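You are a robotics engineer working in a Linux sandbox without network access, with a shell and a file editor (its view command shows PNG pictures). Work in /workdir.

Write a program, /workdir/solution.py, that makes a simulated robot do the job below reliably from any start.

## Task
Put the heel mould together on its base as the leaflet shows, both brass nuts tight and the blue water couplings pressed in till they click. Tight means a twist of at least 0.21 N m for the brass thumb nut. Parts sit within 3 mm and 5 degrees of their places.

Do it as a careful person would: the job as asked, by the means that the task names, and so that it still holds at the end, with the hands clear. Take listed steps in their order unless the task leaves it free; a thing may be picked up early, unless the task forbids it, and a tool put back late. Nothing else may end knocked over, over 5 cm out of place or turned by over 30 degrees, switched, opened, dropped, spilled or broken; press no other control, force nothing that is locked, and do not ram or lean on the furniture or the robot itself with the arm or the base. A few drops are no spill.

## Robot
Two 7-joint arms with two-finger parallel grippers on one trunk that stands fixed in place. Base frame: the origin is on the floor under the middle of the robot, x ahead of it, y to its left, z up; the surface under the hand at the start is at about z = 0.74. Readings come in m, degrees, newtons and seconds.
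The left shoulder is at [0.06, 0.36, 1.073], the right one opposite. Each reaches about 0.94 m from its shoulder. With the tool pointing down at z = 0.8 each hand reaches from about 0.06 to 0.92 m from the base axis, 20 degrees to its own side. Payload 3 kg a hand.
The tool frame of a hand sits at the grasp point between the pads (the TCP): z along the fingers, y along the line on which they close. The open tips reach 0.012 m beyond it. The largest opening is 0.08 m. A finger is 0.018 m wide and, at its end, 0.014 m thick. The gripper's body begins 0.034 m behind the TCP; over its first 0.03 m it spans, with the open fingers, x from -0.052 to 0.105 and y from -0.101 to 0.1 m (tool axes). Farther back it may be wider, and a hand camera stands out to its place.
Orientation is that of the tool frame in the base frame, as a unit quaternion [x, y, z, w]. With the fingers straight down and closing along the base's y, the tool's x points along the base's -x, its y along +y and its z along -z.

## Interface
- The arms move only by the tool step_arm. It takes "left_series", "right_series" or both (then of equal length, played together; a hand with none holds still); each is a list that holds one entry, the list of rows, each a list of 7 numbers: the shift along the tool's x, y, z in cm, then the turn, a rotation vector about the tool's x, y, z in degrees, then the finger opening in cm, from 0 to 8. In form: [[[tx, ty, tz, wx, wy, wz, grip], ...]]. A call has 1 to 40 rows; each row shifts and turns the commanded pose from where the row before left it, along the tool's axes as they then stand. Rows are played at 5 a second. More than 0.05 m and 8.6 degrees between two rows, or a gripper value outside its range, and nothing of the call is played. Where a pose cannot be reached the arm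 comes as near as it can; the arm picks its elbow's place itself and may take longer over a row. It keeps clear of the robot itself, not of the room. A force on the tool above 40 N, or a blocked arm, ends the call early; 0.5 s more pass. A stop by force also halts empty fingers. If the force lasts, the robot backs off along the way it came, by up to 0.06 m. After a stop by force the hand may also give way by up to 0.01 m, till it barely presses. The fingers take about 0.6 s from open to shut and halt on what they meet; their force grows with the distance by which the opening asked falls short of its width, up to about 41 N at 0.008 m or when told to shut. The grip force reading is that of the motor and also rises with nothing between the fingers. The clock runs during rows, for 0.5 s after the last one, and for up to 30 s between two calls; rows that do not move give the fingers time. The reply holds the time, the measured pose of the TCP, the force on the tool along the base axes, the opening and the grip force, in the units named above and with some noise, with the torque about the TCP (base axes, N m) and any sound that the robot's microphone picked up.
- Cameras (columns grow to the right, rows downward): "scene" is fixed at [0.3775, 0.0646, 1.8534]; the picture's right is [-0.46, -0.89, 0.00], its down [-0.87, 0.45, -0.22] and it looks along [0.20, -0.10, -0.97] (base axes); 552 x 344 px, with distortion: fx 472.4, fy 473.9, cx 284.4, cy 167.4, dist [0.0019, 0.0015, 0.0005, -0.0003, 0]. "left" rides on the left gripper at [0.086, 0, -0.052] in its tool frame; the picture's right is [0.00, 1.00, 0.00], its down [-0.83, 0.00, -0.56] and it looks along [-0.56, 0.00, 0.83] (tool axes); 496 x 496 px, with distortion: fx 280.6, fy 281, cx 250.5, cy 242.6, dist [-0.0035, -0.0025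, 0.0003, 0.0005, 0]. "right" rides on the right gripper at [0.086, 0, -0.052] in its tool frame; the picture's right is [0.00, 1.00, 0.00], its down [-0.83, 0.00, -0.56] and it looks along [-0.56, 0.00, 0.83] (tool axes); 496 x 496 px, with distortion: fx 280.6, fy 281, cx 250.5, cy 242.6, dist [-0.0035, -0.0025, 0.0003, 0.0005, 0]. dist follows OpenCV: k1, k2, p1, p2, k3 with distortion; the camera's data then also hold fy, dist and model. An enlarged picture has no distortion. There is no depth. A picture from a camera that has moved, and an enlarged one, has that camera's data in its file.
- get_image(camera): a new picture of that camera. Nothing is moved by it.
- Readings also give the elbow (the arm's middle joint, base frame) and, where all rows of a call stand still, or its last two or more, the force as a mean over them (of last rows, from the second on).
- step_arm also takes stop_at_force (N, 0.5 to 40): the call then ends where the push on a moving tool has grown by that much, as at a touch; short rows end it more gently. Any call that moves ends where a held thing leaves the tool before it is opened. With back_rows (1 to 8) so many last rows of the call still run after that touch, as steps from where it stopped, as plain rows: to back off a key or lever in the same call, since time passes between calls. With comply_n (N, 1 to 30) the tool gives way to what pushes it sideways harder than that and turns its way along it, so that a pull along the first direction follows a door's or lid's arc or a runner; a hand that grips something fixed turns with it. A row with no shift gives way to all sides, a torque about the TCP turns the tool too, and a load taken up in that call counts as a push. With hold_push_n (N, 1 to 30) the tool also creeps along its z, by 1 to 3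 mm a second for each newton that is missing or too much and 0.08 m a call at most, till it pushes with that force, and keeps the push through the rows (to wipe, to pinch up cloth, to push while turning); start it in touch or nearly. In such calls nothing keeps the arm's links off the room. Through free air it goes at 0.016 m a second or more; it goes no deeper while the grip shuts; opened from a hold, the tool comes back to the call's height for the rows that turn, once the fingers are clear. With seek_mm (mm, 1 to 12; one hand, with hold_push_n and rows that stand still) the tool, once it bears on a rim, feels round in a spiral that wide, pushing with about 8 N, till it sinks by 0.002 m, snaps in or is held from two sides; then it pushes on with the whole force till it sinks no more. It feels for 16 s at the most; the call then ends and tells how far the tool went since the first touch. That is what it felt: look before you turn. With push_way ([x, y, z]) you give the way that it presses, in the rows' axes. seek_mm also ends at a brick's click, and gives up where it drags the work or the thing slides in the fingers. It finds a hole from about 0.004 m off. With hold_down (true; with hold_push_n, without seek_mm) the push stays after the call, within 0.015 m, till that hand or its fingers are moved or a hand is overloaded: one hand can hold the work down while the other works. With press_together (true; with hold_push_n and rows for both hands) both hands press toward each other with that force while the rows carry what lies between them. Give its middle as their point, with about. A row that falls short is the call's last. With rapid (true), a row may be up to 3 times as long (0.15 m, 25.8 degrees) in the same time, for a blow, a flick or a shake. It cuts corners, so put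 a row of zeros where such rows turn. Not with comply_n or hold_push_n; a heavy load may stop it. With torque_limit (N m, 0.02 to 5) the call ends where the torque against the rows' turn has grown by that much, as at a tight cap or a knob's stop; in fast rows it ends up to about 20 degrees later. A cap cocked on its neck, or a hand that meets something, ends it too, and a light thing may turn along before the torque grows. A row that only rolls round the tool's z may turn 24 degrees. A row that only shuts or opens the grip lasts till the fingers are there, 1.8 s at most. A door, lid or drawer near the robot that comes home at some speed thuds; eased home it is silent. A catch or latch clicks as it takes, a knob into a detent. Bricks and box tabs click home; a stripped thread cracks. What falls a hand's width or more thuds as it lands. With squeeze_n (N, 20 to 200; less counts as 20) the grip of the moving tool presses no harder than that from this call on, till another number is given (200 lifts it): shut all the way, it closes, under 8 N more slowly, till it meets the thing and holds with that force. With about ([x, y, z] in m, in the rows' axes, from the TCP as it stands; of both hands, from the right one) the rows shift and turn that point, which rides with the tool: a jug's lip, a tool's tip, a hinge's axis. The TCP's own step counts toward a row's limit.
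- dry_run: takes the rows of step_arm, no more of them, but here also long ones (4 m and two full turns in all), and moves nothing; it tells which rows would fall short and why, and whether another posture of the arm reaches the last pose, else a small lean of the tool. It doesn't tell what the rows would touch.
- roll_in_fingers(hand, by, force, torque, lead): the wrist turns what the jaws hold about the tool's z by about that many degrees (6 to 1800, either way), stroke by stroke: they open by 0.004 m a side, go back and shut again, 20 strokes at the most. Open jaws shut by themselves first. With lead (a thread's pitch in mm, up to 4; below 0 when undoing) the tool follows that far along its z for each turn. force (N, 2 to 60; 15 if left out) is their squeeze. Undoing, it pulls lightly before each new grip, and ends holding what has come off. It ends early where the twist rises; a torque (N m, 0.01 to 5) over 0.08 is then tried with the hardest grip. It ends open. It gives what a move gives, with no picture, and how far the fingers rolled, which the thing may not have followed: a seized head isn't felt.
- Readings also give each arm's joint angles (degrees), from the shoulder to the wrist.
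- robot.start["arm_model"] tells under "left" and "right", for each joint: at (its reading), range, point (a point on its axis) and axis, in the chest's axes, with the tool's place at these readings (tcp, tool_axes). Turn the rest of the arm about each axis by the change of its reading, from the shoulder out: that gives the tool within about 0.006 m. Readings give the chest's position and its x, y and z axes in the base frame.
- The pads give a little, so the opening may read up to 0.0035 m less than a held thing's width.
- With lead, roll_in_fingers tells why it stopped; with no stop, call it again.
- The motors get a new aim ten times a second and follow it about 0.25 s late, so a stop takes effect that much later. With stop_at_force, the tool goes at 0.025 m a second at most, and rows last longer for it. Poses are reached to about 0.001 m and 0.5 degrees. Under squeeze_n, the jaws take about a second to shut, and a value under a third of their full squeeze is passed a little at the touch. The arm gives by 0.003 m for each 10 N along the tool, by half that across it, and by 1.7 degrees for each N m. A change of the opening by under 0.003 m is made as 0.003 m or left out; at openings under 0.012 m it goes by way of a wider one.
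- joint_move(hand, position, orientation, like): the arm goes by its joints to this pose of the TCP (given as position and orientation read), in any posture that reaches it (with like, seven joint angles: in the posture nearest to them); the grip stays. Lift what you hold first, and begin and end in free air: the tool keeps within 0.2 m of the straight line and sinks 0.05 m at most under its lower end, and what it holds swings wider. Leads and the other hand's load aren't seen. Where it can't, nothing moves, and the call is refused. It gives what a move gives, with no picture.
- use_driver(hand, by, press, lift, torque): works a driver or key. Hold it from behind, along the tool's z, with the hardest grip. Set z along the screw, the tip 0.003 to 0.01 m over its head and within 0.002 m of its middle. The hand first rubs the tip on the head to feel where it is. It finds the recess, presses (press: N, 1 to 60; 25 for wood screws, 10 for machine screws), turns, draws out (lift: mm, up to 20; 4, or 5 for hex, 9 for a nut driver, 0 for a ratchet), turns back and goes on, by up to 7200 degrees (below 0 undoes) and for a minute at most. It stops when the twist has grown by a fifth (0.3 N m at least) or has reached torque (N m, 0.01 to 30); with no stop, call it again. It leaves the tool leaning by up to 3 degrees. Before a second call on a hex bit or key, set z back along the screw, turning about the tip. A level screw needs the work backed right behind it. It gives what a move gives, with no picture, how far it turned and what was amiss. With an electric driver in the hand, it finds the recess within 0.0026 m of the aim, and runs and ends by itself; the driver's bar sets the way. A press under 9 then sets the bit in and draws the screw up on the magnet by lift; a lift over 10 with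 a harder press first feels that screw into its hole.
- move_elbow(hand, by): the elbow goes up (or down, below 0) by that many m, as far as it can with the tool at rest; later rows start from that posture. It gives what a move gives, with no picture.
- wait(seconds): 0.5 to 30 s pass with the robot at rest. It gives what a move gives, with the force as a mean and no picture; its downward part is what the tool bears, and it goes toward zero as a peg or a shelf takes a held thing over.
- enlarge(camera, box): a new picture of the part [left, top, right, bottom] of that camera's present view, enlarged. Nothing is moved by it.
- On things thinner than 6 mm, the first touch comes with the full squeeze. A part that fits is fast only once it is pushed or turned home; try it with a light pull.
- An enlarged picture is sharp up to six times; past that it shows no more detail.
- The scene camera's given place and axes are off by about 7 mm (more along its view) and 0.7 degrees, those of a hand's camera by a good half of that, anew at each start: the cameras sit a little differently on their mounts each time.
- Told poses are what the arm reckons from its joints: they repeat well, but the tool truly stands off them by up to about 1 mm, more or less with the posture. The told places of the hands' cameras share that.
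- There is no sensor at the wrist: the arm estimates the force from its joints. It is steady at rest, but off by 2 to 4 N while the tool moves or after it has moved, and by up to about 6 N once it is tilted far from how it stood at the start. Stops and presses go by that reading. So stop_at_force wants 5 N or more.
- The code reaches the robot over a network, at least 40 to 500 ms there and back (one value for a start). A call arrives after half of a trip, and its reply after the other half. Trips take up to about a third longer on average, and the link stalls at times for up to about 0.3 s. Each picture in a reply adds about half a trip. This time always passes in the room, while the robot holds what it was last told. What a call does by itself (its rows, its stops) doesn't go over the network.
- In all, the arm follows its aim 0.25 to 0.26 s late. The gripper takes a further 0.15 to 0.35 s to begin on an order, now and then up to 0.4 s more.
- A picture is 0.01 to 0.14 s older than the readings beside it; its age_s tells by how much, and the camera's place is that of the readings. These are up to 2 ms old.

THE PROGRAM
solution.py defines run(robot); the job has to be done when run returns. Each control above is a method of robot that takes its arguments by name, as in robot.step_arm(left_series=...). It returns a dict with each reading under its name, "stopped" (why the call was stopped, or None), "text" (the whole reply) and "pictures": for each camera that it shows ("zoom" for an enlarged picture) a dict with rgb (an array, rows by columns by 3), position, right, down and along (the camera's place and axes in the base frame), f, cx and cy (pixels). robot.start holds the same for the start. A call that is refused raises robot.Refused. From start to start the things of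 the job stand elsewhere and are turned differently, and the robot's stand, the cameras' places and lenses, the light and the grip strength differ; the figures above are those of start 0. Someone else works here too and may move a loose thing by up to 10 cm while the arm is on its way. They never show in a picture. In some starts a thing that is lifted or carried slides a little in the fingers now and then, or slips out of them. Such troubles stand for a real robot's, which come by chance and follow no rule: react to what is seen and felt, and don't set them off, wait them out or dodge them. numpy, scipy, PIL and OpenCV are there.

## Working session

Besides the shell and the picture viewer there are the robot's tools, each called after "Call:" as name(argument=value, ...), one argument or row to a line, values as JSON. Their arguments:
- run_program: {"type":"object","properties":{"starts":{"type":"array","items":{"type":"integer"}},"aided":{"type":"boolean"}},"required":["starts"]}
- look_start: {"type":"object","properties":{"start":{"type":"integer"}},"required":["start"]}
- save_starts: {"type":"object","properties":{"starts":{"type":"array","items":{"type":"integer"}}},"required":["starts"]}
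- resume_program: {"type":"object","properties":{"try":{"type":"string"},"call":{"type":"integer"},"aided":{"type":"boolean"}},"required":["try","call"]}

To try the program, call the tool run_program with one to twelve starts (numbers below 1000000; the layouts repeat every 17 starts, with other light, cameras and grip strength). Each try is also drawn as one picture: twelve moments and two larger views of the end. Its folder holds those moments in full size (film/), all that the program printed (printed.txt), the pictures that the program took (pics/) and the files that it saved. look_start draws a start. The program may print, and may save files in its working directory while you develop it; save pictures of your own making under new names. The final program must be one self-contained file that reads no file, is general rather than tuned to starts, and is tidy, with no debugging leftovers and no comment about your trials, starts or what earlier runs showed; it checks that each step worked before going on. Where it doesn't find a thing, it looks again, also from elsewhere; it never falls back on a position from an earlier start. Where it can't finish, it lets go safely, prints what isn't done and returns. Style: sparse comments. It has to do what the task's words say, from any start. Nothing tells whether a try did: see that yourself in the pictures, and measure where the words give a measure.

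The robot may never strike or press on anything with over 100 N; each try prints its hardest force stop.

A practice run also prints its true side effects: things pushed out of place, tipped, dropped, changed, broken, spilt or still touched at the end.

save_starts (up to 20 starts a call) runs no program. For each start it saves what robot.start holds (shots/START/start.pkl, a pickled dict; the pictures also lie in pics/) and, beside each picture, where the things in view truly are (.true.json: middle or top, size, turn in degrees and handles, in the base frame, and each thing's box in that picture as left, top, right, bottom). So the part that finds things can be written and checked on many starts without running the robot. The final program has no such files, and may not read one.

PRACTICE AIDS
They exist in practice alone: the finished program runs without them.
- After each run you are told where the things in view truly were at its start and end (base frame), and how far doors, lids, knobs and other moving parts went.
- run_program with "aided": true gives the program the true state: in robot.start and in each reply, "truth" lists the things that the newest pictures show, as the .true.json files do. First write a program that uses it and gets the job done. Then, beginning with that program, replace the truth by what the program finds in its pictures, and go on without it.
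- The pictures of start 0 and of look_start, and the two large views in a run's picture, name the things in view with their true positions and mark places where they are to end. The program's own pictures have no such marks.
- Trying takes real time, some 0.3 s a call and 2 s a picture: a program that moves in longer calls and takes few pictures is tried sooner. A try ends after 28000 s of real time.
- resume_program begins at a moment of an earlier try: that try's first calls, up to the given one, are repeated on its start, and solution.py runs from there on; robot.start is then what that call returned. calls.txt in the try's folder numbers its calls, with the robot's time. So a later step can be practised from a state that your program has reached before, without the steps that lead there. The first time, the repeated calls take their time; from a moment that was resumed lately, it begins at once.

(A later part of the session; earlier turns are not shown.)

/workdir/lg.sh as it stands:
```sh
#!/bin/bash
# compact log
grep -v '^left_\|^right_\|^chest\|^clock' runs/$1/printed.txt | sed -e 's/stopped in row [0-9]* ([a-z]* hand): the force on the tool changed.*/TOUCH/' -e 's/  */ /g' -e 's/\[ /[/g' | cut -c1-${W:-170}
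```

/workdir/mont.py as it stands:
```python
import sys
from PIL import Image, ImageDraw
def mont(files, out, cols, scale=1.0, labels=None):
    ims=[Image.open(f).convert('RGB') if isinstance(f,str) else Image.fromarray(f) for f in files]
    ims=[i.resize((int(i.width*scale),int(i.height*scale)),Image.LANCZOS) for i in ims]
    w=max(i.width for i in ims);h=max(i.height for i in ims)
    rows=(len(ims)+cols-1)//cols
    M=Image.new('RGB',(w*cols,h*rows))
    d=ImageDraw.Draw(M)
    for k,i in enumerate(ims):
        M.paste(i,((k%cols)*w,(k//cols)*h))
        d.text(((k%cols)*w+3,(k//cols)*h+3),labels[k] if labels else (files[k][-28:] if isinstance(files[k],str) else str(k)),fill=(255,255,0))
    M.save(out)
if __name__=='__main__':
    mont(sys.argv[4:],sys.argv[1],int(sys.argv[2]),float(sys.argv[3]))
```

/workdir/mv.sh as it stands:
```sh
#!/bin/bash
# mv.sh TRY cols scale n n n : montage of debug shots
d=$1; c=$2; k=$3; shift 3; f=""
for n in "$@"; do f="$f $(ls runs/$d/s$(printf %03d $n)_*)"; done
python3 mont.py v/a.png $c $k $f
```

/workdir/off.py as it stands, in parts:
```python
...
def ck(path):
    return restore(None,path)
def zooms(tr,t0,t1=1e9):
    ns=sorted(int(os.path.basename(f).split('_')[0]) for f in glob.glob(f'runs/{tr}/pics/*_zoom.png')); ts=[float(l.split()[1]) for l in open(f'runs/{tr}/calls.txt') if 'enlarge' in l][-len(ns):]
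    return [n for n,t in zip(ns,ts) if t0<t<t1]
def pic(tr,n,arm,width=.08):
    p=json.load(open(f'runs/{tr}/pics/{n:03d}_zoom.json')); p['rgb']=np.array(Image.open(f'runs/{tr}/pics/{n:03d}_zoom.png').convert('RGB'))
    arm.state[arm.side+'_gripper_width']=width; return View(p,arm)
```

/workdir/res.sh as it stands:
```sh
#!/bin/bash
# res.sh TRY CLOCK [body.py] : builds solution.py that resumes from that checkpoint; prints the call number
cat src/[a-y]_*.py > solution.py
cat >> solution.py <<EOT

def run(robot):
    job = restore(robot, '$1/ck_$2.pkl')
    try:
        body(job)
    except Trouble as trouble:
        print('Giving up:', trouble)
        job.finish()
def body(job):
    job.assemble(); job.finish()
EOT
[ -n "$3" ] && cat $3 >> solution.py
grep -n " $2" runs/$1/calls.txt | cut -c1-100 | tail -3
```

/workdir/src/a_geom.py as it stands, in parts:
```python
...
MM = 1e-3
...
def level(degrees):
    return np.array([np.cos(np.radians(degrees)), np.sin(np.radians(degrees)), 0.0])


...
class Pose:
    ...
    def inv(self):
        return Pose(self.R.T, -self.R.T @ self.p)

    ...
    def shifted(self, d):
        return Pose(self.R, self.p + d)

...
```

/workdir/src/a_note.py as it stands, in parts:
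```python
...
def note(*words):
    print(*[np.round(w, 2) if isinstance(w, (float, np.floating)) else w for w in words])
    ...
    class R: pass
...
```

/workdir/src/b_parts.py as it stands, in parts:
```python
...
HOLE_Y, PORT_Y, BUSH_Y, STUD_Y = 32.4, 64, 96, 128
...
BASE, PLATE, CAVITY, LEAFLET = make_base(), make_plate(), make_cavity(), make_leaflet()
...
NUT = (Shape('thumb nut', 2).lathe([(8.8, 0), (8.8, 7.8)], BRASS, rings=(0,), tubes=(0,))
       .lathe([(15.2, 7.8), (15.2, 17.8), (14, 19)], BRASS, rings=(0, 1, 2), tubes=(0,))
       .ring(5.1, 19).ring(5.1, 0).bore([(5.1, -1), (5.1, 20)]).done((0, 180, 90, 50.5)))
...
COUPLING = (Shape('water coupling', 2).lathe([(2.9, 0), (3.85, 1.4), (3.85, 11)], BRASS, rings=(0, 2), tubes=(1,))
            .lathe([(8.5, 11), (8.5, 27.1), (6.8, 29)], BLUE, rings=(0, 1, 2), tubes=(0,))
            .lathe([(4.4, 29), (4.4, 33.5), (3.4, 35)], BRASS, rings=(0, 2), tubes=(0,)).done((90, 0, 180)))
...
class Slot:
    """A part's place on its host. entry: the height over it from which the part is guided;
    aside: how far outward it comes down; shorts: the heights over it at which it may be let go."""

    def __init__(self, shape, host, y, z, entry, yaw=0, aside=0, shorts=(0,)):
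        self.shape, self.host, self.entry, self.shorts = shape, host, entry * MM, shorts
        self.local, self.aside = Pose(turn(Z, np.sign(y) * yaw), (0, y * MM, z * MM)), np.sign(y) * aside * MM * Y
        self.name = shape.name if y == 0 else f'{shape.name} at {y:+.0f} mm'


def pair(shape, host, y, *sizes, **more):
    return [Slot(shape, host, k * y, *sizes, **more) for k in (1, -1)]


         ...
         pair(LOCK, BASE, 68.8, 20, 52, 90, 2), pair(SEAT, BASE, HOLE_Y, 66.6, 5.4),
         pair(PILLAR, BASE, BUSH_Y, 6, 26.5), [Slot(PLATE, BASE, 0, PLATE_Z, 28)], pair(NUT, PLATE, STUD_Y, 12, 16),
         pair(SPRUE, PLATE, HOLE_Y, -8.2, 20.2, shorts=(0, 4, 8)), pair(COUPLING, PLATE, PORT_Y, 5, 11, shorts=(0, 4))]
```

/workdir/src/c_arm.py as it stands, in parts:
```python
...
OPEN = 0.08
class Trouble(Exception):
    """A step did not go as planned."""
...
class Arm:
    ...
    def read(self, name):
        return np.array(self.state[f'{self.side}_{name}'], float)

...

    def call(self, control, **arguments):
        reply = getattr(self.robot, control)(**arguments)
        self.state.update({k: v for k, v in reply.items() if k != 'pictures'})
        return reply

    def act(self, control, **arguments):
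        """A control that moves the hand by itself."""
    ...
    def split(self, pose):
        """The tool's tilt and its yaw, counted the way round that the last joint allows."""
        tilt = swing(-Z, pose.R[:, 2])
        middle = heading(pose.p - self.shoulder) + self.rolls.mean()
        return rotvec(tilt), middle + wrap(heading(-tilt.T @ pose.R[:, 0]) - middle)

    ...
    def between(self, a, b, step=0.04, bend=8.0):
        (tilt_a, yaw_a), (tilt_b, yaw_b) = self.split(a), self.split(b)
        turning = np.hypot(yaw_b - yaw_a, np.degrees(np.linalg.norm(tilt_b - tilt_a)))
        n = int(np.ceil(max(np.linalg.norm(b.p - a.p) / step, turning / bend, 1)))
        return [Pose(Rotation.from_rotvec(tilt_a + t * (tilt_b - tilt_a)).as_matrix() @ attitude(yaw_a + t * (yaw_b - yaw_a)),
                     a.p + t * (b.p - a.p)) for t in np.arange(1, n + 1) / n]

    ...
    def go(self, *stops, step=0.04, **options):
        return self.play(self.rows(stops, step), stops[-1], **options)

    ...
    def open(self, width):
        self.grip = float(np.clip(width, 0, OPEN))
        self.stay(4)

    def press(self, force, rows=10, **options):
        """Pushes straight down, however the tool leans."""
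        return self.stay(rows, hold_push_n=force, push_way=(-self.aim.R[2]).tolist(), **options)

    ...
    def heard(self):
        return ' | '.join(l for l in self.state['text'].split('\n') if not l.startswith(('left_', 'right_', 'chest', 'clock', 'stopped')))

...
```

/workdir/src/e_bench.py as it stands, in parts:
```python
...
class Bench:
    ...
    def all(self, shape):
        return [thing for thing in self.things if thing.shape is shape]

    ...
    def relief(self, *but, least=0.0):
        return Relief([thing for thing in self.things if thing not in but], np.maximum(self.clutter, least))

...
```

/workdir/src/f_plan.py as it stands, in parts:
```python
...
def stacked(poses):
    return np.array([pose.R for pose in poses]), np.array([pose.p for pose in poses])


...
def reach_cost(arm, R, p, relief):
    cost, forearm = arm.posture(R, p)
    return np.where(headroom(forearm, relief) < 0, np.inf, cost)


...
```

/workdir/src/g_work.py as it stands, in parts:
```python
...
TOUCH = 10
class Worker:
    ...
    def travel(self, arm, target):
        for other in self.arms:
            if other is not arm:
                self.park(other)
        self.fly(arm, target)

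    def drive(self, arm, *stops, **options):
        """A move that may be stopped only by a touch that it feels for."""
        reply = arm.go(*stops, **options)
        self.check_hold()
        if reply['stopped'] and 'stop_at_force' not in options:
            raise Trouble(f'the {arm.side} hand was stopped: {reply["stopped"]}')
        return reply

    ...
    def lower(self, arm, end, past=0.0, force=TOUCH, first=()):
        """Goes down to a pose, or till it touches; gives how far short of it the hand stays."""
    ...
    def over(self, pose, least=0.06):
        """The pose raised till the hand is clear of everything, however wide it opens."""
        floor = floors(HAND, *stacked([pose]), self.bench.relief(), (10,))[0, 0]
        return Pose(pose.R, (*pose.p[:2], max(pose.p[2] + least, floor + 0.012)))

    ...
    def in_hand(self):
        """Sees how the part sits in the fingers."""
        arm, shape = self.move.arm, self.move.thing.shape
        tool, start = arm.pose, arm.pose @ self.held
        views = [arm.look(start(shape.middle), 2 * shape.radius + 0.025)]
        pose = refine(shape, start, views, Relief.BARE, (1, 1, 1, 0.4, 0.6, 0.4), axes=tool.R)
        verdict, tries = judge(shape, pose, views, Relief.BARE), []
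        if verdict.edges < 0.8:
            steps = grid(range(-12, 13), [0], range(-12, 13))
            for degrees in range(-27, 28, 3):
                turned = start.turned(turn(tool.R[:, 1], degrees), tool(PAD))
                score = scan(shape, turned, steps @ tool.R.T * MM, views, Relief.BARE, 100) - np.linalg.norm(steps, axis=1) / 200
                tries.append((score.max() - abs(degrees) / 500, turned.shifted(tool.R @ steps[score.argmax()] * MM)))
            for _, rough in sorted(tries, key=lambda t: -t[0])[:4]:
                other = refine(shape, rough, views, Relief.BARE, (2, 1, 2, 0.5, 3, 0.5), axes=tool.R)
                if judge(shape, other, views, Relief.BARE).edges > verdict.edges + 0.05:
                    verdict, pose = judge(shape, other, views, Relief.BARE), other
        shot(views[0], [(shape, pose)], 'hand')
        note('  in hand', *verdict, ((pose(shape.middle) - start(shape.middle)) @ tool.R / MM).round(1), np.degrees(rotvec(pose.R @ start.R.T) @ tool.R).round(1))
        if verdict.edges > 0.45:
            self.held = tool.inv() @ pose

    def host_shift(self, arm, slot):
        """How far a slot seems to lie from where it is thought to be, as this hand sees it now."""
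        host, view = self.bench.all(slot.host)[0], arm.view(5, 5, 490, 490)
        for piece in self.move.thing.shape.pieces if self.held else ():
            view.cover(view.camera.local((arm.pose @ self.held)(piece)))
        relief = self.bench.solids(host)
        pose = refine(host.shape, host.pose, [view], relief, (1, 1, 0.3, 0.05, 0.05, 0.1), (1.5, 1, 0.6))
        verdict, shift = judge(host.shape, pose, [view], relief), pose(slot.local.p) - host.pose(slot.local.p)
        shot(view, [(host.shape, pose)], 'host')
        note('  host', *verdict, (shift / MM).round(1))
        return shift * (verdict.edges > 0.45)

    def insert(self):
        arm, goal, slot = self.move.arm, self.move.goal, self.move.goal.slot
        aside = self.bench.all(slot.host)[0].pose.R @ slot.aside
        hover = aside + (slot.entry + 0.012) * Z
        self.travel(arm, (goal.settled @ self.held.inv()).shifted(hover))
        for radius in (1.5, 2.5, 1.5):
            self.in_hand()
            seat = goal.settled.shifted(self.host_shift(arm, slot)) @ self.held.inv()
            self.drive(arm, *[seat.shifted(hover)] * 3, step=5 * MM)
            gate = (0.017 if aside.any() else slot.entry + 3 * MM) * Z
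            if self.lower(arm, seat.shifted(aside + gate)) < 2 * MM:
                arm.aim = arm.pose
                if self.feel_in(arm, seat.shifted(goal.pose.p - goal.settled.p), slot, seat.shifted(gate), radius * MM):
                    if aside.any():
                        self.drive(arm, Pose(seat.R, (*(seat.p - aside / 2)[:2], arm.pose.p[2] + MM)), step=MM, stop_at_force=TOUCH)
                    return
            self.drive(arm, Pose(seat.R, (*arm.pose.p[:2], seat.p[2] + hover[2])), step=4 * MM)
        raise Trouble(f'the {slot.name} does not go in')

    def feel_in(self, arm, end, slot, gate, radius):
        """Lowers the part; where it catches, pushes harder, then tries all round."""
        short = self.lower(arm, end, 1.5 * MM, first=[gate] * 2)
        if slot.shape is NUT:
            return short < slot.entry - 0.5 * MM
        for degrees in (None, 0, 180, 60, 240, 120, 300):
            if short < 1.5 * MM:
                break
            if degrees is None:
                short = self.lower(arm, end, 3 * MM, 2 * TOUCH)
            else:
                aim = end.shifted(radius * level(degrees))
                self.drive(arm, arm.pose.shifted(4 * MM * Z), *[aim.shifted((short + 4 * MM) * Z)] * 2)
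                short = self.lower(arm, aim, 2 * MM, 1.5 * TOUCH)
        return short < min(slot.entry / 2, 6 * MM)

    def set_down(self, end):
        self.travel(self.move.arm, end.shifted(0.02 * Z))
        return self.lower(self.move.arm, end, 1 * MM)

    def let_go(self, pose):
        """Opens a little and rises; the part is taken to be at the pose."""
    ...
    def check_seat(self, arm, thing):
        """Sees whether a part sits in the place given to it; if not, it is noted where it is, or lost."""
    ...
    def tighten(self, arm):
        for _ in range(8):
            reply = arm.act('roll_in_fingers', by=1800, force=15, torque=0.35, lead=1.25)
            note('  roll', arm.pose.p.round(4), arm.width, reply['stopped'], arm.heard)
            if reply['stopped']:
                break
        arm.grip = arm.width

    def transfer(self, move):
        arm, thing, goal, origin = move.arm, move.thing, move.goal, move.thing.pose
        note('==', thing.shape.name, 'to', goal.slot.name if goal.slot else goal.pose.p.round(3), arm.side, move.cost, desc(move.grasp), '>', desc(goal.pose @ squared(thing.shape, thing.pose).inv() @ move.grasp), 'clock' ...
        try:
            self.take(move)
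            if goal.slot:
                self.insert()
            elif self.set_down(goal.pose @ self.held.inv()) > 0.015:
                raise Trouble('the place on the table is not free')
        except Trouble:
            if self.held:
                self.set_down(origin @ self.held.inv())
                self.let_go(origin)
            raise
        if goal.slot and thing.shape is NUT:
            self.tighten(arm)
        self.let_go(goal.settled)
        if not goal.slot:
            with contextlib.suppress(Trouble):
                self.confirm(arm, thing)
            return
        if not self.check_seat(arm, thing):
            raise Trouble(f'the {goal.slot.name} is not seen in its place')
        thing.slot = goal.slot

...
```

Call:
resume_program(
  try="016_start34",
  call=249,
)

```text
start 34: the program crashed; ended at 1388 s after 384 calls; force stops 0; side effects: mould coupling is still touched; picture: runs/017_start34/film.png
truly, at the start (base frame, m): mould cover plate middle [0.778, 0.012, 0.748], turned -87.0 degrees; core pin middle [0.53, 0.297, 0.758], turned -72.0 degrees; cavity block middle [0.441, 0.255, 0.766], turned -45.0 degrees; cavity block middle [0.607, 0.206, 0.766], turned 114.0 degrees; brass locking block middle [0.701, 0.085, 0.761], turned 149.0 degrees; seat core middle [0.526, -0.12, 0.748], turned -84.0 degrees; guide pillar middle [0.762, 0.305, 0.792], turned -80.0 degrees; copper sprue bush middle [0.545, 0.106, 0.756], turned 67.0 degrees; core pin middle [0.717, -0.061, 0.758], turned -55.0 degrees; cavity block middle [0.55, -0.224, 0.766], turned -36.0 degrees; cavity block middle [0.499, -0.319, 0.766], turned -139.0 degrees; brass locking block middle [0.701, -0.193, 0.761], turned 58.0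 degrees; seat core middle [0.465, -0.203, 0.748], turned 34.0 degrees; guide pillar middle [0.765, -0.275, 0.792], turned -90.0 degrees; copper sprue bush middle [0.803, -0.337, 0.756], turned 126.0 degrees; brass thumb nut middle [0.418, 0.126, 0.749], turned -39.0 degrees
truly, at the end (base frame, m): mould cover plate middle [0.636, 0.005, 0.831], turned -90.0 degrees; core pin middle [0.635, 0.037, 0.764], turned -56.0 degrees; cavity block middle [0.635, -0.041, 0.786], turned -90.0 degrees; cavity block middle [0.635, -0.012, 0.786], turned 90.0 degrees; brass locking block middle [0.635, -0.063, 0.781], turned 90.0 degrees; seat core middle [0.635, -0.027, 0.815], turned -84.0 degrees; guide pillar middle [0.635, 0.101, 0.794], turned 90.0 degrees; copper sprue bush middle [0.636, 0.037, 0.832], turned 7.0 degrees; core pin middle [0.635, -0.027, 0.764], turned -176.0 degrees; cavity block middle [0.635, 0.023, 0.786], turned -90.0 degrees; cavity block middle [0.635, 0.052, 0.786], turned 90.0 degrees; brass locking block middle [0.635, 0.073, 0.781], turned -90.0 degrees; guide pillar middle [0.635, -0.091, 0.794], turned -56.0 degrees; copper sprue bush middle [0.636, -0.027, 0.832], turned 96.0 degrees; brass thumb nut middle [0.635, -0.123, 0.845], turned 138.0 degrees; water coupling middle [0.437, -0.003, 0.778], turned -21.0 degrees
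turn about the tool's z of: [350.0, -80.0]
  shut 15.6 17.0
Traceback (most recent call last):
  File "solution.py", line 1802, in run
    body(job)
    ~~~~^^^^^
  File "solution.py", line 1807, in body
    job.assemble(); job.finish()
    ~~~~~~~~~~~~^^
  File "solution.py", line 1780, in assemble
    self.persist(lambda: not self.empty(step), lambda: self.fill(self.empty(step)), 20)
    ~~~~~~~~~~~~^^^^^^^^^^^^^^^^^^^^^^^^^^^^^^^^^^^^^^^^^^^^^^^^^^^^^^^^^^^^^^^^^^^^^^^
  File "solution.py", line 1703, in persist
    step()
    ~~~~^^
  File "solution.py", line 1780, in <lambda>
    self.persist(lambda: not self.empty(step), lambda: self.fill(self.empty(step)), 20)
                                                       ~~~~~~~~~^^^^^^^^^^^^^^^^^^
  File "solution.py", line 1773, in fill
    return self.carry(moves)
           ~~~~~~~~~~^^^^^^^
  File "solution.py", line 1712, in carry
    self.worker.transfer(moves[0])
    ~~~~~~~~~~~~~~~~~~~~^^^^^^^^^^
  File "solution.py", line 1586, in transfer
    self.insert()
    ~~~~~~~~~~~^^
  File "solution.py", line 1507, in insert
    self.travel(arm, (goal.settled @ self.held.inv()).shifted(hover))
    ~~~~~~~~~~~^^^^^^^^^^^^^^^^^^^^^^^^^^^^^^^^^^^^^^^^^^^^^^^^^^^^^^
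  File "solution.py", line 1368, in travel
    self.fly(arm, target)
    ~~~~~~~~^^^^^^^^^^^^^
  File "solution.py", line 1357, in fly
    return self.drive(arm, *[stop for stop in stops[:-1] for _ in range(3)], target, target)
           ~~~~~~~~~~^^^^^^^^^^^^^^^^^^^^^^^^^^^^^^^^^^^^^^^^^^^^^^^^^^^^^^^^^^^^^^^^^^^^^^^
  File "solution.py", line 1372, in drive
    reply = arm.go(*stops, **options)
  File "solution.py", line 498, in go
    return self.play(self.rows(stops, step), stops[-1], **options)
           ~~~~~~~~~^^^^^^^^^^^^^^^^^^^^^^^^^^^^^^^^^^^^^^^^^^^^^^
  File "solution.py", line 473, in play
    reply = self.call('step_arm', **{self.side + '_series': [rows[i:i + 40]]}, **options)
  File "solution.py", line 416, in call
    reply = getattr(self.robot, control)(**arguments)
Refused: row 6 steps farther than a row can; nothing moved
```

```bash
cd /workdir; W=330 ./lg.sh 017_start34 | grep -v '^found\|^ no\|pillar?\|confirm\|^ shut\|^CK' | head -150
```

```text
== cavity block to cavity block at -47 mm right 1.89 yaw 135 lean 0 z 44.9 > yaw 90 lean -0 z 64.1 clock 426.5
 lower [0.6 0.7 -0.7] [0.2 -0.7 2.2] None right joints allow a turn about the tool's z of: [220.0, -150.0]
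 s002 in hand 0.93 0.99 14.5 [-0.1 -0.2 0.4] [-0.1 0.3 0.1]
 s003 host 0.7 0.92 15.68 [0.5 -0.4 -0.2]
 lower [1.3 0.1 -0.7] [0.8 -0.5 -0.1] None right joints allow a turn about the tool's z of: [210.0, -180.0]
 lower [-0.1 0.3 0.8] [-3.7 -4.7 4.3] None right joints allow a turn about the tool's z of: [210.0, -180.0]
 s004 seated [0.81 0.77 0.74] [0.9 -0.5 0.3] 0.21
== cavity block to [0.476 0.05 0.74 ] right 4.67 yaw 41 lean 0 z 56.1 > yaw -4 lean 0 z 56.1 clock 463.8
 lower [0. 0.3 0.4] [1. -0.7 1.2] None right joints allow a turn about the tool's z of: [200.0, -220.0]
 lower [-0.4 0.2 -0.2] [0.6 -1.8 1.6] None right joints allow a turn about the tool's z of: [110.0, -290.0]
== cavity block to cavity block at +47 mm left 0.66 yaw -4 lean 0 z 48.7 > yaw -90 lean 0 z 68.6 clock 494.2
 lower [-0.3 -0.4 0. ] [-1.3 -0.7 2.1] None left joints allow a turn about the tool's z of: [280.0, -130.0]
 s008 in hand 0.95 0.99 14.53 [0.3 -0.4 -0.7] [-0.1 0.1 0. ]
 s009 host 0.76 0.96 18.25 [-0.6 0.7 0.1]
 lower [-0. -0.5 -0.8] [-1.2 -1.2 -1. ] None left joints allow a turn about the tool's z of: [180.0, -210.0]
 lower [0.1 -0.3 1.2] [-1.9 -0.5 2.5] None left joints allow a turn about the tool's z of: [180.0, -210.0]
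 s010 seated [0.82 0.78 0.72] [-0.2 0.3 0.9] 0.25
== locking block to locking block at -69 mm right 2.7 yaw 165 lean 0 z 38.3 > yaw 90 lean 0 z 58.2 clock 538.0
 lower [0.6 0.1 0.3] [0.7 -0.1 1.1] None right joints allow a turn about the tool's z of: [170.0, -150.0]
 s012 in hand 0.94 0.99 15.19 [0.7 -0.8 0.3] [0. -0.2 -0. ]
 s013 host 0.68 0.92 14.9 [0.3 -0.7 -0.7]
 lower [0.8 -0.1 -1.4] [-0.3 -1.2 -2.7] None right joints allow a turn about the tool's z of: [150.0, -180.0]
 lower [-0.4 0.1 0.1] [1.3 -1.9 0.4] None right joints allow a turn about the tool's z of: [150.0, -180.0]
 s014 seated [0.92 0.88 0.84] [0. 0.1 -0.3] 0.25
== locking block to [0.322 0.038 0.74 ] right 1.63 yaw 147 lean 0 z 38.0 > yaw -3 lean -0 z 38.2 clock 584.3
 lower [-0.6 -0.1 0.3] [0.5 -1.6 2.1] None right joints allow a turn about the tool's z of: [220.0, -110.0]
 lower [0.3 1.2 -0.2] [0.4 0.6 2.4] None right joints allow a turn about the tool's z of: [10.0, -310.0]
== locking block to locking block at +69 mm left 3.68 yaw -92 lean 15 z 39.5 > yaw -90 lean 15 z 59.6 clock 619.9
 lower [0.2 -0.2 0.7] [-1. -1.8 1.2] None left joints allow a turn about the tool's z of: [210.0, -200.0]
 s018 in hand 0.93 0.99 15.05 [0.5 -0.1 -0.8] [-0.1 0.4 0. ]
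 s019 host 0.79 0.96 18.19 [-0.8 0.3 0.1]
 lower [0.3 -0.8 0.5] [-1.7 -1.1 -1.6] None left joints allow a turn about the tool's z of: [180.0, -210.0]
 lower [0.3 -0.5 0.8] [-2.4 0.4 5.7] None left joints allow a turn about the tool's z of: [180.0, -210.0]
 s020 seated [0.92 0.86 0.81] [-0.6 -0.3 1.3] 0.31
== seat core to seat core at -32 mm right 0.84 yaw 0 lean 0 z 19.6 > yaw 0 lean -0 z 86.1 clock 663.0
 lower [0.3 0.2 0.2] [0.4 -0.7 0.4] None right joints allow a turn about the tool's z of: [40.0, -280.0]
 s022 in hand 0.92 0.75 10.49 [-0.6 -1.4 0.3] [0. 0. 0.]
 s023 host 0.7 0.9 15.34 [-0.7 -0.3 -0.4]
 lower [0.1 0.4 0.1] [0.9 -0.8 -0.7] None right joints allow a turn about the tool's z of: [50.0, -270.0]
 lower [0.2 -0.5 -0.2] [0.7 -1.3 2.8] None right joints allow a turn about the tool's z of: [50.0, -270.0]
 s024 seated [0.9 0.86 0.82] [-0.2 -0.6 -0.7] 0.15
== seat core to seat core at +32 mm left 1.65 yaw -45 lean 0 z 19.5 > yaw -45 lean -0 z 86.1 clock 698.0
 lower [-0.8 0.1 0.9] [0.7 -0.8 1.7] None left joints allow a turn about the tool's z of: [250.0, -130.0]
 s026 in hand 0.87 0.98 11.97 [0.4 -0.5 -0.5] [-0.1 -0.1 0. ]
 s027 host 0.84 0.94 21.18 [-0.7 0.3 0.3]
 lower [0.3 0.2 0.3] [0.3 -1.4 -1.3] None left joints allow a turn about the tool's z of: [230.0, -160.0]
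 lower [-0.2 -0.4 0.5] [1.3 -1.1 4.4] None left joints allow a turn about the tool's z of: [230.0, -160.0]
 s028 seated [0.86 0.82 0.78] [-0.8 0.1 0.1] 0.4
== guide pillar to guide pillar at +96 mm left 0.07 yaw -120 lean 0 z 82.3 > yaw 50 lean 0 z 83.5 clock 735.8
 lower [0.5 -0.4 -0.2] [-0.6 -1. 0.5] None left joints allow a turn about the tool's z of: [120.0, -260.0]
 s030 in hand 0.75 0.92 7.2 [-0.4 -0.4 -0.2] [-0. 0. -0.]
 s031 host 0.74 0.95 14.06 [-0.1 0.3 -0. ]
 lower [0.3 0.3 -0.3] [-0.9 -0.9 -1. ] None left joints allow a turn about the tool's z of: [320.0, -80.0]
 lower [-0.1 -0. 1.2] [-1.5 -0.5 4.1] None left joints allow a turn about the tool's z of: [320.0, -80.0]
 s032 seated [0.83 0.78 0.75] [-0.3 0.3 0.4] 0.23
== guide pillar to guide pillar at -96 mm right 0.1 yaw 30 lean 0 z 80.0 > yaw 60 lean 0 z 82.0 clock 773.8
 lower [0.2 -0.7 -0.3] [0.8 -1.3 0.7] None right joints allow a turn about the tool's z of: [110.0, -210.0]
 s034 in hand 0.83 0.92 8.0 [0.5 -1. 0.1] [-0.4 0.1 0. ]
 s035 host 0.7 0.91 17.75 [-0.1 -0.7 -0.4]
 lower [-0.3 0.4 -0.8] [-0.1 -1.7 0.3] None right joints allow a turn about the tool's z of: [110.0, -210.0]
 lower [0.3 -0.2 0.5] [-3. -0.8 3.9] None right joints allow a turn about the tool's z of: [110.0, -210.0]
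 s036 seated [0.88 0.84 0.81] [0.2 -0.3 -0.1] 0.4
== cover plate to cover plate left 2.02 yaw -59 lean 0 z 17.1 > yaw -90 lean 0 z 100.4 clock 813.6
 lower [-0.5 -0.1 1.2] [-0.9 -2.1 1.3] None left joints allow a turn about the tool's z of: [250.0, -150.0]
 s038 in hand 0.91 0.98 17.78 [0.2 -0.1 -0.3] [-0. -0. 0.1]
 s039 host 0.0 0.5 -0.0 [0. 0. 0.]
 lower [-0. -0.2 -1.3] [0.3 -0.9 -2.1] None left joints allow a turn about the tool's z of: [180.0, -200.0]
 lower [0.1 -0.1 0.2] [0.2 -1.8 -0.3] None left joints allow a turn about the tool's z of: [180.0, -200.0]
 s040 seated [0.86 0.82 0.78] [-0.2 0. 0.3] 0.19
== thumb nut to thumb nut at +128 mm left 0.78 yaw -45 lean 0 z 19.4 > yaw -45 lean -0 z 114.7 clock 854.0
 lower [-0.1 0. -0.7] [-0.7 -1.7 1.5] None left joints allow a turn about the tool's z of: [250.0, -160.0]
 s042 in hand 0.88 0.97 10.19 [0.2 -0.4 -0.5] [-0. 0.1 -0. ]
 s043 host 0.88 0.98 21.05 [-0.2 -0.5 -0. ]
 lower [0.6 0. -0.2] [-0.6 -1.4 0.2] None left joints allow a turn about the tool's z of: [220.0, -170.0]
 lower [-0.3 0.6 8. ] [0.2 -1.5 0.3] TOUCH
 roll [0.6351 0.1333 0.8582] 0.05 None fingers rolled: 1100.0 | strokes: 7
 roll [0.6351 0.1332 0.8554] 0.04 None fingers rolled: 900.0 | strokes: 6
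 roll [0.6351 0.1333 0.8554] 0.04 the twist at the wrist rose to the torque asked for fingers rolled: 183.0 | strokes: 4
 s044 seated [0.84 0.8 0.77] [-0.2 -0.1 0.1] 0.23
== thumb nut to thumb nut at -128 mm right 1.01 yaw 120 lean 0 z 19.4 > yaw -46 lean 0 z 114.7 clock 1048.9
 lower [0.6 -0.1 -1.2] [0.2 -0.9 1.6] None right joints allow a turn about the tool's z of: [220.0, -180.0]
 s046 in hand 0.87 0.98 9.96 [-1.3 -1.1 -0.4] [-0. 0.1 -0. ]
 s047 host 0.88 0.98 17.48 [0.1 -1.1 -0.1]
 lower [1.3 -0.3 0.2] [1. 0.3 0.1] None right joints allow a turn about the tool's z of: [80.0, -310.0]
 lower [-0.9 0.8 7.6] [1.8 -1. -0.2] TOUCH
 roll [0.6353 -0.1227 0.858 ] 0.04 None fingers rolled: 960.0 | strokes: 6
 roll [0.6356 -0.122 0.8556] 0.04 None fingers rolled: 900.0 | strokes: 6
 roll [0.6357 -0.1226 0.855 ] 0.04 the twist at the wrist rose to the torque asked for fingers rolled: 311.0 | strokes: 5
 s048 seated [0.83 0.79 0.75] [-0. -0.7 -0.3] 0.55
== sprue bush to sprue bush at -32 mm right 0.14 yaw 90 lean 0 z 33.1 > yaw 61 lean -0 z 108.9 clock 1259.1
 lower [0.3 -0.5 -0.4] [0.7 -0.5 1. ] None right joints allow a turn about the tool's z of: [220.0, -140.0]
 s050 in hand 0.86 0.99 8.24 [0.2 -1.1 0.7] [-0.2 -0. -0. ]
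 s051 host 0.82 0.98 17.94 [1.1 -1.3 -0.1]
 lower [0.2 -0.1 -0.3] [1.1 -1. -0.2] None right joints allow a turn about the tool's z of: [180.0, -210.0]
 lower [1. 0.3 11.3] [0.8 -1.1 0.8] TOUCH
 lower [0.6 0.3 4.6] [-2. -2.9 13.9] None right joints allow a turn about the tool's z of: [180.0, -210.0]
 lower [-0.8 0.4 -0.3] [-3.7 -2.8 15. ] None right joints allow a turn about the tool's z of: [180.0, -210.0]
 s052 seated [0.9 0.85 0.82] [1.1 -0.6 -0.4] 1.19
== sprue bush to sprue bush at +32 mm left 0.52 yaw 0 lean 0 z 33.8 > yaw -60 lean -0 z 108.9 clock 1297.8
 lower [0.6 -0.2 0.1] [-0.8 -1.1 -0.1] None left joints allow a turn about the tool's z of: [280.0, -130.0]
 s054 in hand 0.91 0.99 9.28 [-0.2 -0.2 -0.1] [0. -0.1 -0. ]
 s055 host 0.8 0.97 17.59 [0.2 -0.4 0.2]
 lower [0.4 -0.1 0.3] [-0.8 -1.5 0.1] None left joints allow a turn about the tool's z of: [210.0, -180.0]
 lower [0. -0.9 14. ] [-1.5 -1.3 1.7] TOUCH
 lower [0.4 -0.5 6. ] [-2. 0.3 16.4] None left joints allow a turn about the tool's z of: [210.0, -180.0]
 lower [-0.9 -0.4 0.2] [-7.1 0.2 20.3] None left joints allow a turn about the tool's z of: [210.0, -180.0]
 s056 seated [0.94 0.9 0.86] [0.2 -0.3 0.5] 0.29
== water coupling to [0.424 -0.016 0.749] left 1.03 yaw -36 lean 8 z 18.2 > yaw -21 lean 8 z 17.9 clock 1341.8
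 lower [0. 0.5 -0.9] [0.7 -0.1 0.5] None left joints allow a turn about the tool's z of: [240.0, -170.0]
 lower [0. -0. 0.2] [-1.5 -1.4 4.7] None left joints allow a turn about the tool's z of: [270.0, -140.0]
 identify 0.87 0.96 9.22
== water coupling to water coupling at +64 mm left 3.88 yaw 70 lean 35 z 16.4 > yaw -60 lean -55 z 116.7 clock 1370.5
 lower [-0.1 -0.3 -0.8] [0. -1.3 0. ] None left joints allow a turn about the tool's z of: [350.0, -80.0]
Traceback (most recent call last):
 File "solution.py", line 1802, in run
 body(job)
 ~~~~^^^^^
 File "solution.py", line 1807, in body
 job.assemble(); job.finish()
 ~~~~~~~~~~~~^^
 File "solution.py", line 1780, in assemble
 self.persist(lambda: not self.empty(step), lambda: self.fill(self.empty(step)), 20)
 ~~~~~~~~~~~~^^^^^^^^^^^^^^^^^^^^^^^^^^^^^^^^^^^^^^^^^^^^^^^^^^^^^^^^^^^^^^^^^^^^^^^
 File "solution.py", line 1703, in persist
 step()
 ~~~~^^
 File "solution.py", line 1780, in <lambda>
 self.persist(lambda: not self.empty(step), lambda: self.fill(self.empty(step)), 20)
 ~~~~~~~~~^^^^^^^^^^^^^^^^^^
 File "solution.py", line 1773, in fill
 return self.carry(moves)
 ~~~~~~~~~~^^^^^^^
 File "solution.py", line 1712, in carry
 self.worker.transfer(moves[0])
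 ~~~~~~~~~~~~~~~~~~~~^^^^^^^^^^
 File "solution.py", line 1586, in transfer
 self.insert()
 ~~~~~~~~~~~^^
 File "solution.py", line 1507, in insert
 self.travel(arm, (goal.settled @ self.held.inv()).shifted(hover))
 ~~~~~~~~~~~^^^^^^^^^^^^^^^^^^^^^^^^^^^^^^^^^^^^^^^^^^^^^^^^^^^^^^
 File "solution.py", line 1368, in travel
 self.fly(arm, target)
 ~~~~~~~~^^^^^^^^^^^^^
 File "solution.py", line 1357, in fly
 return self.drive(arm, *[stop for stop in stops[:-1] for _ in range(3)], target, target)
```

```bash
cd /workdir && grep CK runs/017_start34/printed.txt | awk '{printf "%s/%s ",$2,$4}'; echo; grep -n "roll" runs/017_start34/calls.txt; sed -i "s/'chest', 'clock', 'stopped')/'chest', 'clock', 'stopped', 'left ', 'right ')/" src/c_arm.py; ./mv.sh 017_start34 3 0.45 38 39 42 43 44 56
```

```text
ck_463.8.pkl/340 ck_494.2.pkl/364 ck_538.0.pkl/401 ck_584.3.pkl/438 ck_619.9.pkl/471 ck_663.0.pkl/509 ck_698.0.pkl/538 ck_735.8.pkl/572 ck_773.8.pkl/604 ck_813.6.pkl/636 ck_854.0.pkl/668 ck_1048.9.pkl/833 ck_1259.1.pkl/1050 ck_1297.8.pkl/1088 ck_1341.8.pkl/1127 ck_1370.5.pkl/1150 
519:519 945.7 s roll_in_fingers
520:520 1010.1 s roll_in_fingers
521:521 1044.7 s roll_in_fingers
545:545 1148.3 s roll_in_fingers
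546:546 1210.6 s roll_in_fingers
547:547 1254.8 s roll_in_fingers
```

View /workdir/v/a.png

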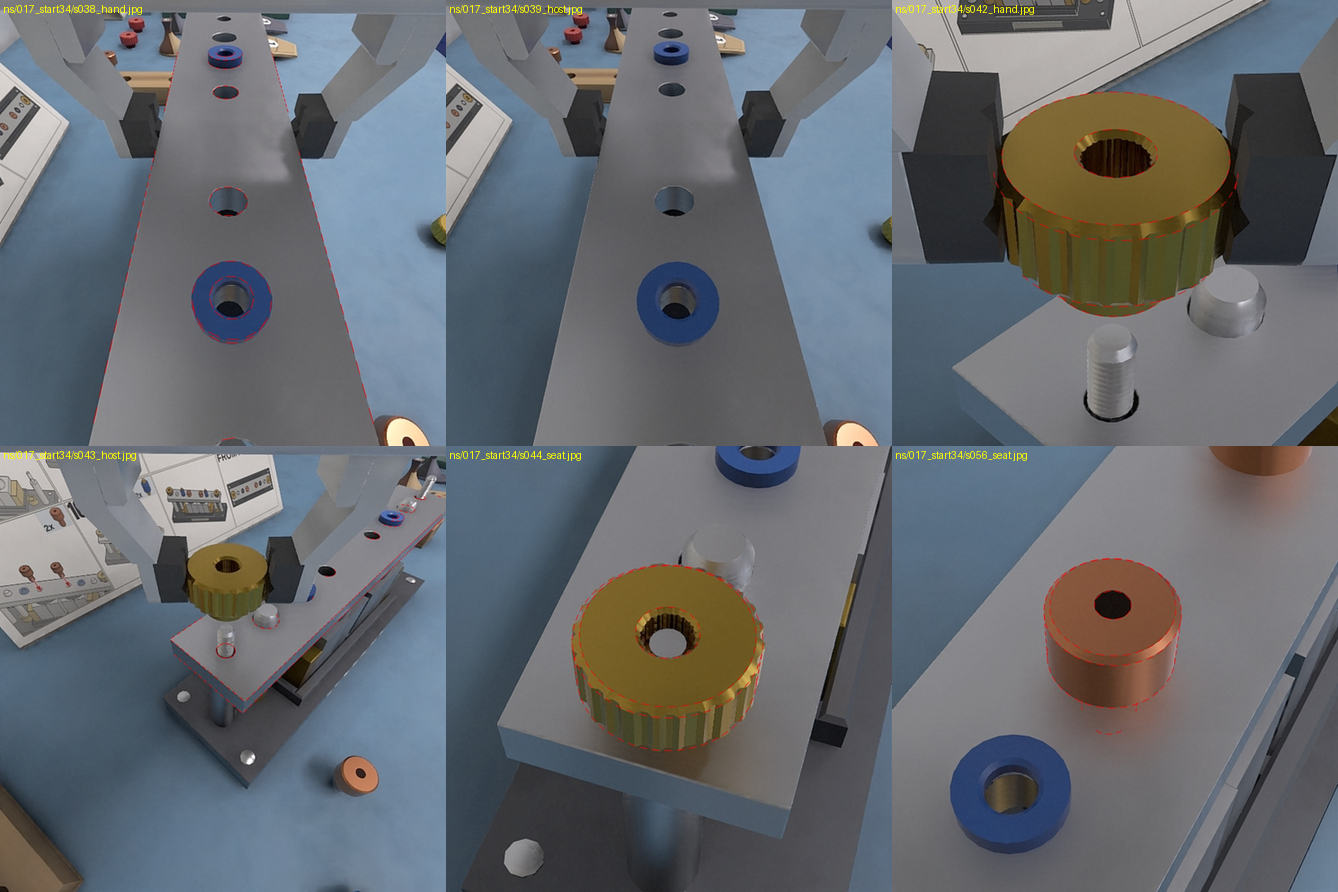

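```bash
cd /workdir && python3 - <<'EOF'
p='/workdir/src/c_arm.py'; s=open(p).read()
s=s.replace("""        turning = np.hypot(yaw_b - yaw_a, np.degrees(np.linalg.norm(tilt_b - tilt_a)))
""","""        tilting, yawing = np.degrees(np.linalg.norm(tilt_b - tilt_a)), abs(yaw_b - yaw_a)
        turning = np.sqrt(tilting ** 2 + yawing ** 2 + tilting * yawing * max(map(np.linalg.norm, (tilt_a, tilt_b))))
""")
s=s.replace("""    def call(self, control, **arguments):
        reply = getattr(self.robot, control)(**arguments)
""","""    def call(self, control, **arguments):
        try:
            reply = getattr(self.robot, control)(**arguments)
        except self.robot.Refused as refusal:
            raise Trouble(f'the robot refused: {refusal}')
""")
open(p,'w').write(s)
p='/workdir/src/g_work.py'; s=open(p).read()
s=s.replace("""        if slot.shape is NUT:
            return short < slot.entry - 0.5 * MM
        for degrees in (None, 0, 180, 60, 240, 120, 300):
            if short < 1.5 * MM:
                break
""","""        enough = slot.entry - 3 * MM - (gate.p[2] - 3 * MM - slot.entry < end.p[2] - MM) * 0 if slot.shape in TIGHT else 1.5 * MM
        for degrees in (None, 0, 180, 60, 240, 120, 300):
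            if short < enough:
                break
""")
old=s[s.index("    def insert(self"):s.index("    def set_down(self")]
s=s.replace(old,'''    def insert(self):
        arm, goal, slot = self.move.arm, self.move.goal, self.move.goal.slot
        aside = self.bench.all(slot.host)[0].pose.R @ slot.aside
        hover, gate = aside + (slot.entry + 0.012) * Z, (0.017 if aside.any() else slot.entry + 3 * MM) * Z
        self.travel(arm, (goal.settled @ self.held.inv()).shifted(hover))
        for radius in (1.5, 2.5, 1.5):
            self.in_hand()
            seat = goal.settled.shifted(self.host_shift(arm, slot)) @ self.held.inv()
            self.drive(arm, *[seat.shifted(hover)] * 3, step=5 * MM)
            if self.lower(arm, seat.shifted(aside + gate)) < 2 * MM:
                arm.aim = arm.pose
                if self.feel_in(arm, seat, seat.shifted(gate), radius * MM):
                    if aside.any():
                        self.drive(arm, Pose(seat.R, (*(seat.p - aside / 2)[:2], arm.pose.p[2] + MM)), step=MM, stop_at_force=TOUCH)
                    return seat
            self.drive(arm, Pose(seat.R, (*arm.pose.p[:2], seat.p[2] + hover[2])), step=4 * MM)
        raise Trouble(f'the {slot.name} does not go in')

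    def feel_in(self, arm, seat, gate, radius):
        """Lowers the part into its slot; where it catches, pushes harder, then tries all round."""
        slot, last = self.move.goal.slot, (self.move.goal.pose.p - self.move.goal.settled.p)[2]
        enough = max(last + 1.5 * MM, slot.tight)
        self.lower(arm, seat.shifted(last * Z), 1.5 * MM, first=[gate] * 2)
        for degrees in (None, 0, 180, 60, 240, 120, 300):
            high = arm.pose.p[2] - seat.p[2]
            if high < enough:
                return True
            if degrees is None:
                self.lower(arm, seat.shifted(last * Z), 4 * MM, 2 * TOUCH)
            else:
                aim = seat.shifted(radius * level(degrees))
                self.drive(arm, arm.pose.shifted(4 * MM * Z), *[aim.shifted((high + 4 * MM) * Z)] * 2)
                self.lower(arm, aim.shifted(last * Z), 2 * MM, 1.5 * TOUCH)
        return arm.pose.p[2] - seat.p[2] < max(enough, min(slot.entry / 2, 6 * MM))

    def push(self, arm, force):
        """Presses down till the hand sinks no more, then eases off; gives whether something clicked."""
        clicked = False
        for _ in range(4):
            before = arm.pose.p[2]
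            reply = arm.press(force, 6)
            clicked |= 'click' in reply['text']
            note('  push', (arm.pose.p[2] - before) / MM, arm.read('ft_force').round(1), arm.width, reply['stopped'], arm.heard)
            if before - arm.pose.p[2] < 0.5 * MM or clicked:
                break
        return clicked

    def press_home(self, thing, seat):
        """Presses on a part's top with shut fingers; gives whether it clicked."""
        top = seat((0, 0, thing.shape.hull[:, 2].max()))
        options = [(arm, Pose(R, top - R @ (4.5 * MM, 0, 0.012))) for arm in self.arms for R in map(attitude, range(0, 360, 30))]
        costs = [reach_cost(arm, *stacked([pose]), self.bench.relief(thing))[0] + np.linalg.norm(pose.p - arm.pose.p) +
                 abs(arm.split(pose)[1] - arm.split(arm.pose)[1]) / 200 for arm, pose in options]
        arm, pose = options[np.argmin(costs)]
        self.travel(arm, self.over(pose, 0.035))
        arm.open(0)
        self.lower(arm, pose, 1.5 * MM)
        clicked = self.push(arm, 30)
        note('  pressed', ((arm.pose.p - pose.p) / MM).round(1))
        self.drive(arm, self.over(pose), step=0.01)
        arm.open(OPEN)
        return arm, clicked

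''')
s=s.replace("""        if goal.slot and thing.shape is NUT:
            self.tighten(arm)
""","""        if goal.slot and thing.shape is NUT:
            self.tighten(arm)
        elif goal.slot and goal.slot.tight:
            clicked = self.push(arm, 25)
""")
s=s.replace("""        if not self.check_seat(arm, thing):
""","""        if thing.shape is COUPLING and not clicked:
            arm, clicked = self.press_home(thing, goal.settled)
        if not self.check_seat(arm, thing):
""")
s=s.replace("""        return shift * (verdict.edges > 0.45)
""","""        if verdict.edges > 0.45:
            return shift
        return arm.pose.R[:, 1] * self.held(self.move.thing.shape.middle)[1]
""")
open(p,'w').write(s)
p='/workdir/src/b_parts.py'; s=open(p).read()
s=s.replace("""    aside: how far outward it comes down; shorts: the heights over it at which it may be let go.\"\"\"

    def __init__(self, shape, host, y, z, entry, yaw=0, aside=0, shorts=(0,)):
        self.shape, self.host, self.entry, self.shorts = shape, host, entry * MM, shorts
""","""    aside: how far outward it comes down; shorts: the heights over it at which it may be let go;
    tight: the height below which it has to be pressed or screwed.\"\"\"

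    def __init__(self, shape, host, y, z, entry, yaw=0, aside=0, shorts=(0,), tight=0):
        self.shape, self.host, self.entry, self.shorts, self.tight = shape, host, entry * MM, shorts, tight * MM
""")
s=s.replace("pair(NUT, PLATE, STUD_Y, 12, 16)","pair(NUT, PLATE, STUD_Y, 12, 16, tight=11.5)").replace("20.2, shorts=(0, 4, 8))","20.2, shorts=(0, 4, 8), tight=16.5)").replace("11, shorts=(0, 4))","11, shorts=(0, 4), tight=8)")
open(p,'w').write(s)
EOF
./res.sh 017_start34 1370.5
```

```text
620:620 1370.5 s step_arm
621:621 1370.5 s enlarge
```

Call:
resume_program(
  try="017_start34",
  call=621,
)

```text
start 34: the program ran to its end; ended at 1526 s after 89 calls; force stops 0; side effects: none; picture: runs/018_start34/film.png
truly, at the start (base frame, m): mould cover plate middle [0.778, 0.012, 0.748], turned -87.0 degrees; core pin middle [0.53, 0.297, 0.758], turned -72.0 degrees; cavity block middle [0.441, 0.255, 0.766], turned -45.0 degrees; cavity block middle [0.607, 0.206, 0.766], turned 114.0 degrees; brass locking block middle [0.701, 0.085, 0.761], turned 149.0 degrees; seat core middle [0.526, -0.12, 0.748], turned -84.0 degrees; guide pillar middle [0.762, 0.305, 0.792], turned -80.0 degrees; copper sprue bush middle [0.545, 0.106, 0.756], turned 67.0 degrees; core pin middle [0.717, -0.061, 0.758], turned -55.0 degrees; cavity block middle [0.55, -0.224, 0.766], turned -36.0 degrees; cavity block middle [0.499, -0.319, 0.766], turned -139.0 degrees; brass locking block middle [0.701, -0.193, 0.761], turned 58.0 degrees; seat core middle [0.465, -0.203, 0.748], turned 34.0 degrees; guide pillar middle [0.765, -0.275, 0.792], turned -90.0 degrees; copper sprue bush middle [0.803, -0.337, 0.756], turned 126.0 degrees; brass thumb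 nut middle [0.418, 0.126, 0.749], turned -39.0 degrees
truly, at the end (base frame, m): mould cover plate middle [0.636, 0.005, 0.831], turned -90.0 degrees; cavity block middle [0.635, -0.041, 0.786], turned -90.0 degrees; cavity block middle [0.635, -0.012, 0.786], turned 90.0 degrees; brass locking block middle [0.635, -0.063, 0.781], turned 90.0 degrees; guide pillar middle [0.635, 0.101, 0.794], turned 90.0 degrees; copper sprue bush middle [0.636, 0.037, 0.832], turned 7.0 degrees; cavity block middle [0.635, 0.023, 0.786], turned -90.0 degrees; cavity block middle [0.635, 0.052, 0.786], turned 90.0 degrees; brass locking block middle [0.635, 0.073, 0.781], turned -90.0 degrees; guide pillar middle [0.635, -0.091, 0.794], turned -56.0 degrees; copper sprue bush middle [0.636, -0.027, 0.832], turned 96.0 degrees; brass thumb nut middle [0.635, -0.123, 0.845], turned 138.0 degrees; water coupling middle [0.635, 0.069, 0.846], turned 170.0 degrees; brass thumb nut middle [0.635, 0.133, 0.845], turned -84.0 degrees; water coupling middle [0.636, -0.059, 0.846], turned -68.0 degrees; left grey sandal sole middle [0.619, -0.537, 0.763], turned -178.0 degrees
== water coupling to water coupling at +64 mm left 3.88 yaw 70 lean 35 z 16.4 > yaw -60 lean -55 z 116.7 clock 1370.5
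  s001  confirm 0.87 0.92 9.43 0.24 0.88
  lower [ 0.4 -0.1 -0.4] [-0.4 -1.   0.4] None 
  shut 15.6 17.0
  s002  in hand 0.89 0.84 6.84 [ 0.3 -0.2 -0.3] [ 0. -0. -0.]
  s003  host 0.71 0.62 9.16 [ 0.  -0.1 -0.2]
  lower [ 0.1  0.3 -0.3] [-1.8 -0.9 -1. ] None 
  lower [-0.6  0.5  1.7] [-2.4 -1.6  8.3] None 
  push -5.0 [-4.9 -0.5 24. ] 0.02 None heard: snap
  push 0.0 [-7.2  0.9 24.5] 0.02 None 
  lower [ 0.2 -0.2  0.7] [-2.7 -1.5  4.6] None 
  push -0.6 [-8.3  1.2 30.2] 0.0 None 
  push 0.0 [-8.3  1.4 30.3] 0.0 None 
  pressed [ 0.8 -0.9  0.1]
  s004  seated [0.83 0.8  0.75] [-0.3 -0.1  0.4] 0.37
CK ck_1427.7.pkl real 951
== water coupling to [ 0.431 -0.017  0.749] right 1.88 yaw -85 lean 0 z 17.7 > yaw 5 lean -0 z 17.9 clock 1427.7
  s005  confirm 0.78 0.86 5.87 0.71 0.46
  lower [-0.  -0.2  0.1] [ 1.7 -1.1  1.1] None 
  shut 34.1 35.0
  lower [ 0.4  0.  -0.2] [ 0.  -0.5  0.3] None 
  s006  confirm 0.71 0.9 6.87 6.41 4.23
  identify 0.76 0.92 7.55
CK ck_1464.5.pkl real 976
== water coupling to water coupling at -64 mm right 3.92 yaw 90 lean 35 z 16.3 > yaw 60 lean -55 z 116.7 clock 1464.5
  s007  confirm 0.87 0.92 9.47 0.98 3.47
  lower [-0.3  0.4 -0.8] [ 0.1 -2.1  0.9] None 
  shut 15.6 17.0
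  s008  in hand 0.9 0.86 7.22 [-0.3 -1.1 -1.1] [ 0.1 -0.1 -0.1]
  s009  host 0.73 0.67 10.55 [ 1.4  0.2 -0.6]
  lower [-0.2 -0.3  0. ] [ 2.8 -0.2  2.7] None 
  lower [-0.1 -1.1  5.4] [ 2.1 -4.   1.1] stopped in row 6 (right hand): the force on the tool changed by as much as was asked; the commanded pose now lies on the row's line, as far along as the tool got 
  lower [-0.2 -1.8  1.7] [-1.2 -6.7 13.1] None 
  push -3.7 [-2.5 -7.4 22.7] 0.02 None 
  push 0.0 [-2.8 -7.7 24.9] 0.02 None 
  lower [0.8 0.3 2.3] [-1.3 -1.5  7.7] None 
  push -1.7 [-5.2 -4.5 30.9] 0.0 None heard: snap
  push -0.1 [-8.  -5.2 29.7] 0.0 None 
  pressed [1.5 0.9 0.5]
  s010  seated [0.82 0.77 0.75] [ 1.  -0.9 -0.5] 0.2
CK ck_1521.0.pkl real 1042
The mould is assembled.
```

```bash
cd /workdir
ls runs/018_start34/film; python3 -c "
from PIL import Image
im=Image.open('runs/018_start34/film.png'); print(im.size)"
```

```text
00_425s.png
01_472s.png
02_527s.png
03_589s.png
04_653s.png
05_725s.png
06_850s.png
07_1010s.png
08_1148s.png
09_1276s.png
10_1415s.png
11_1526s.png
(1280, 1000)
```

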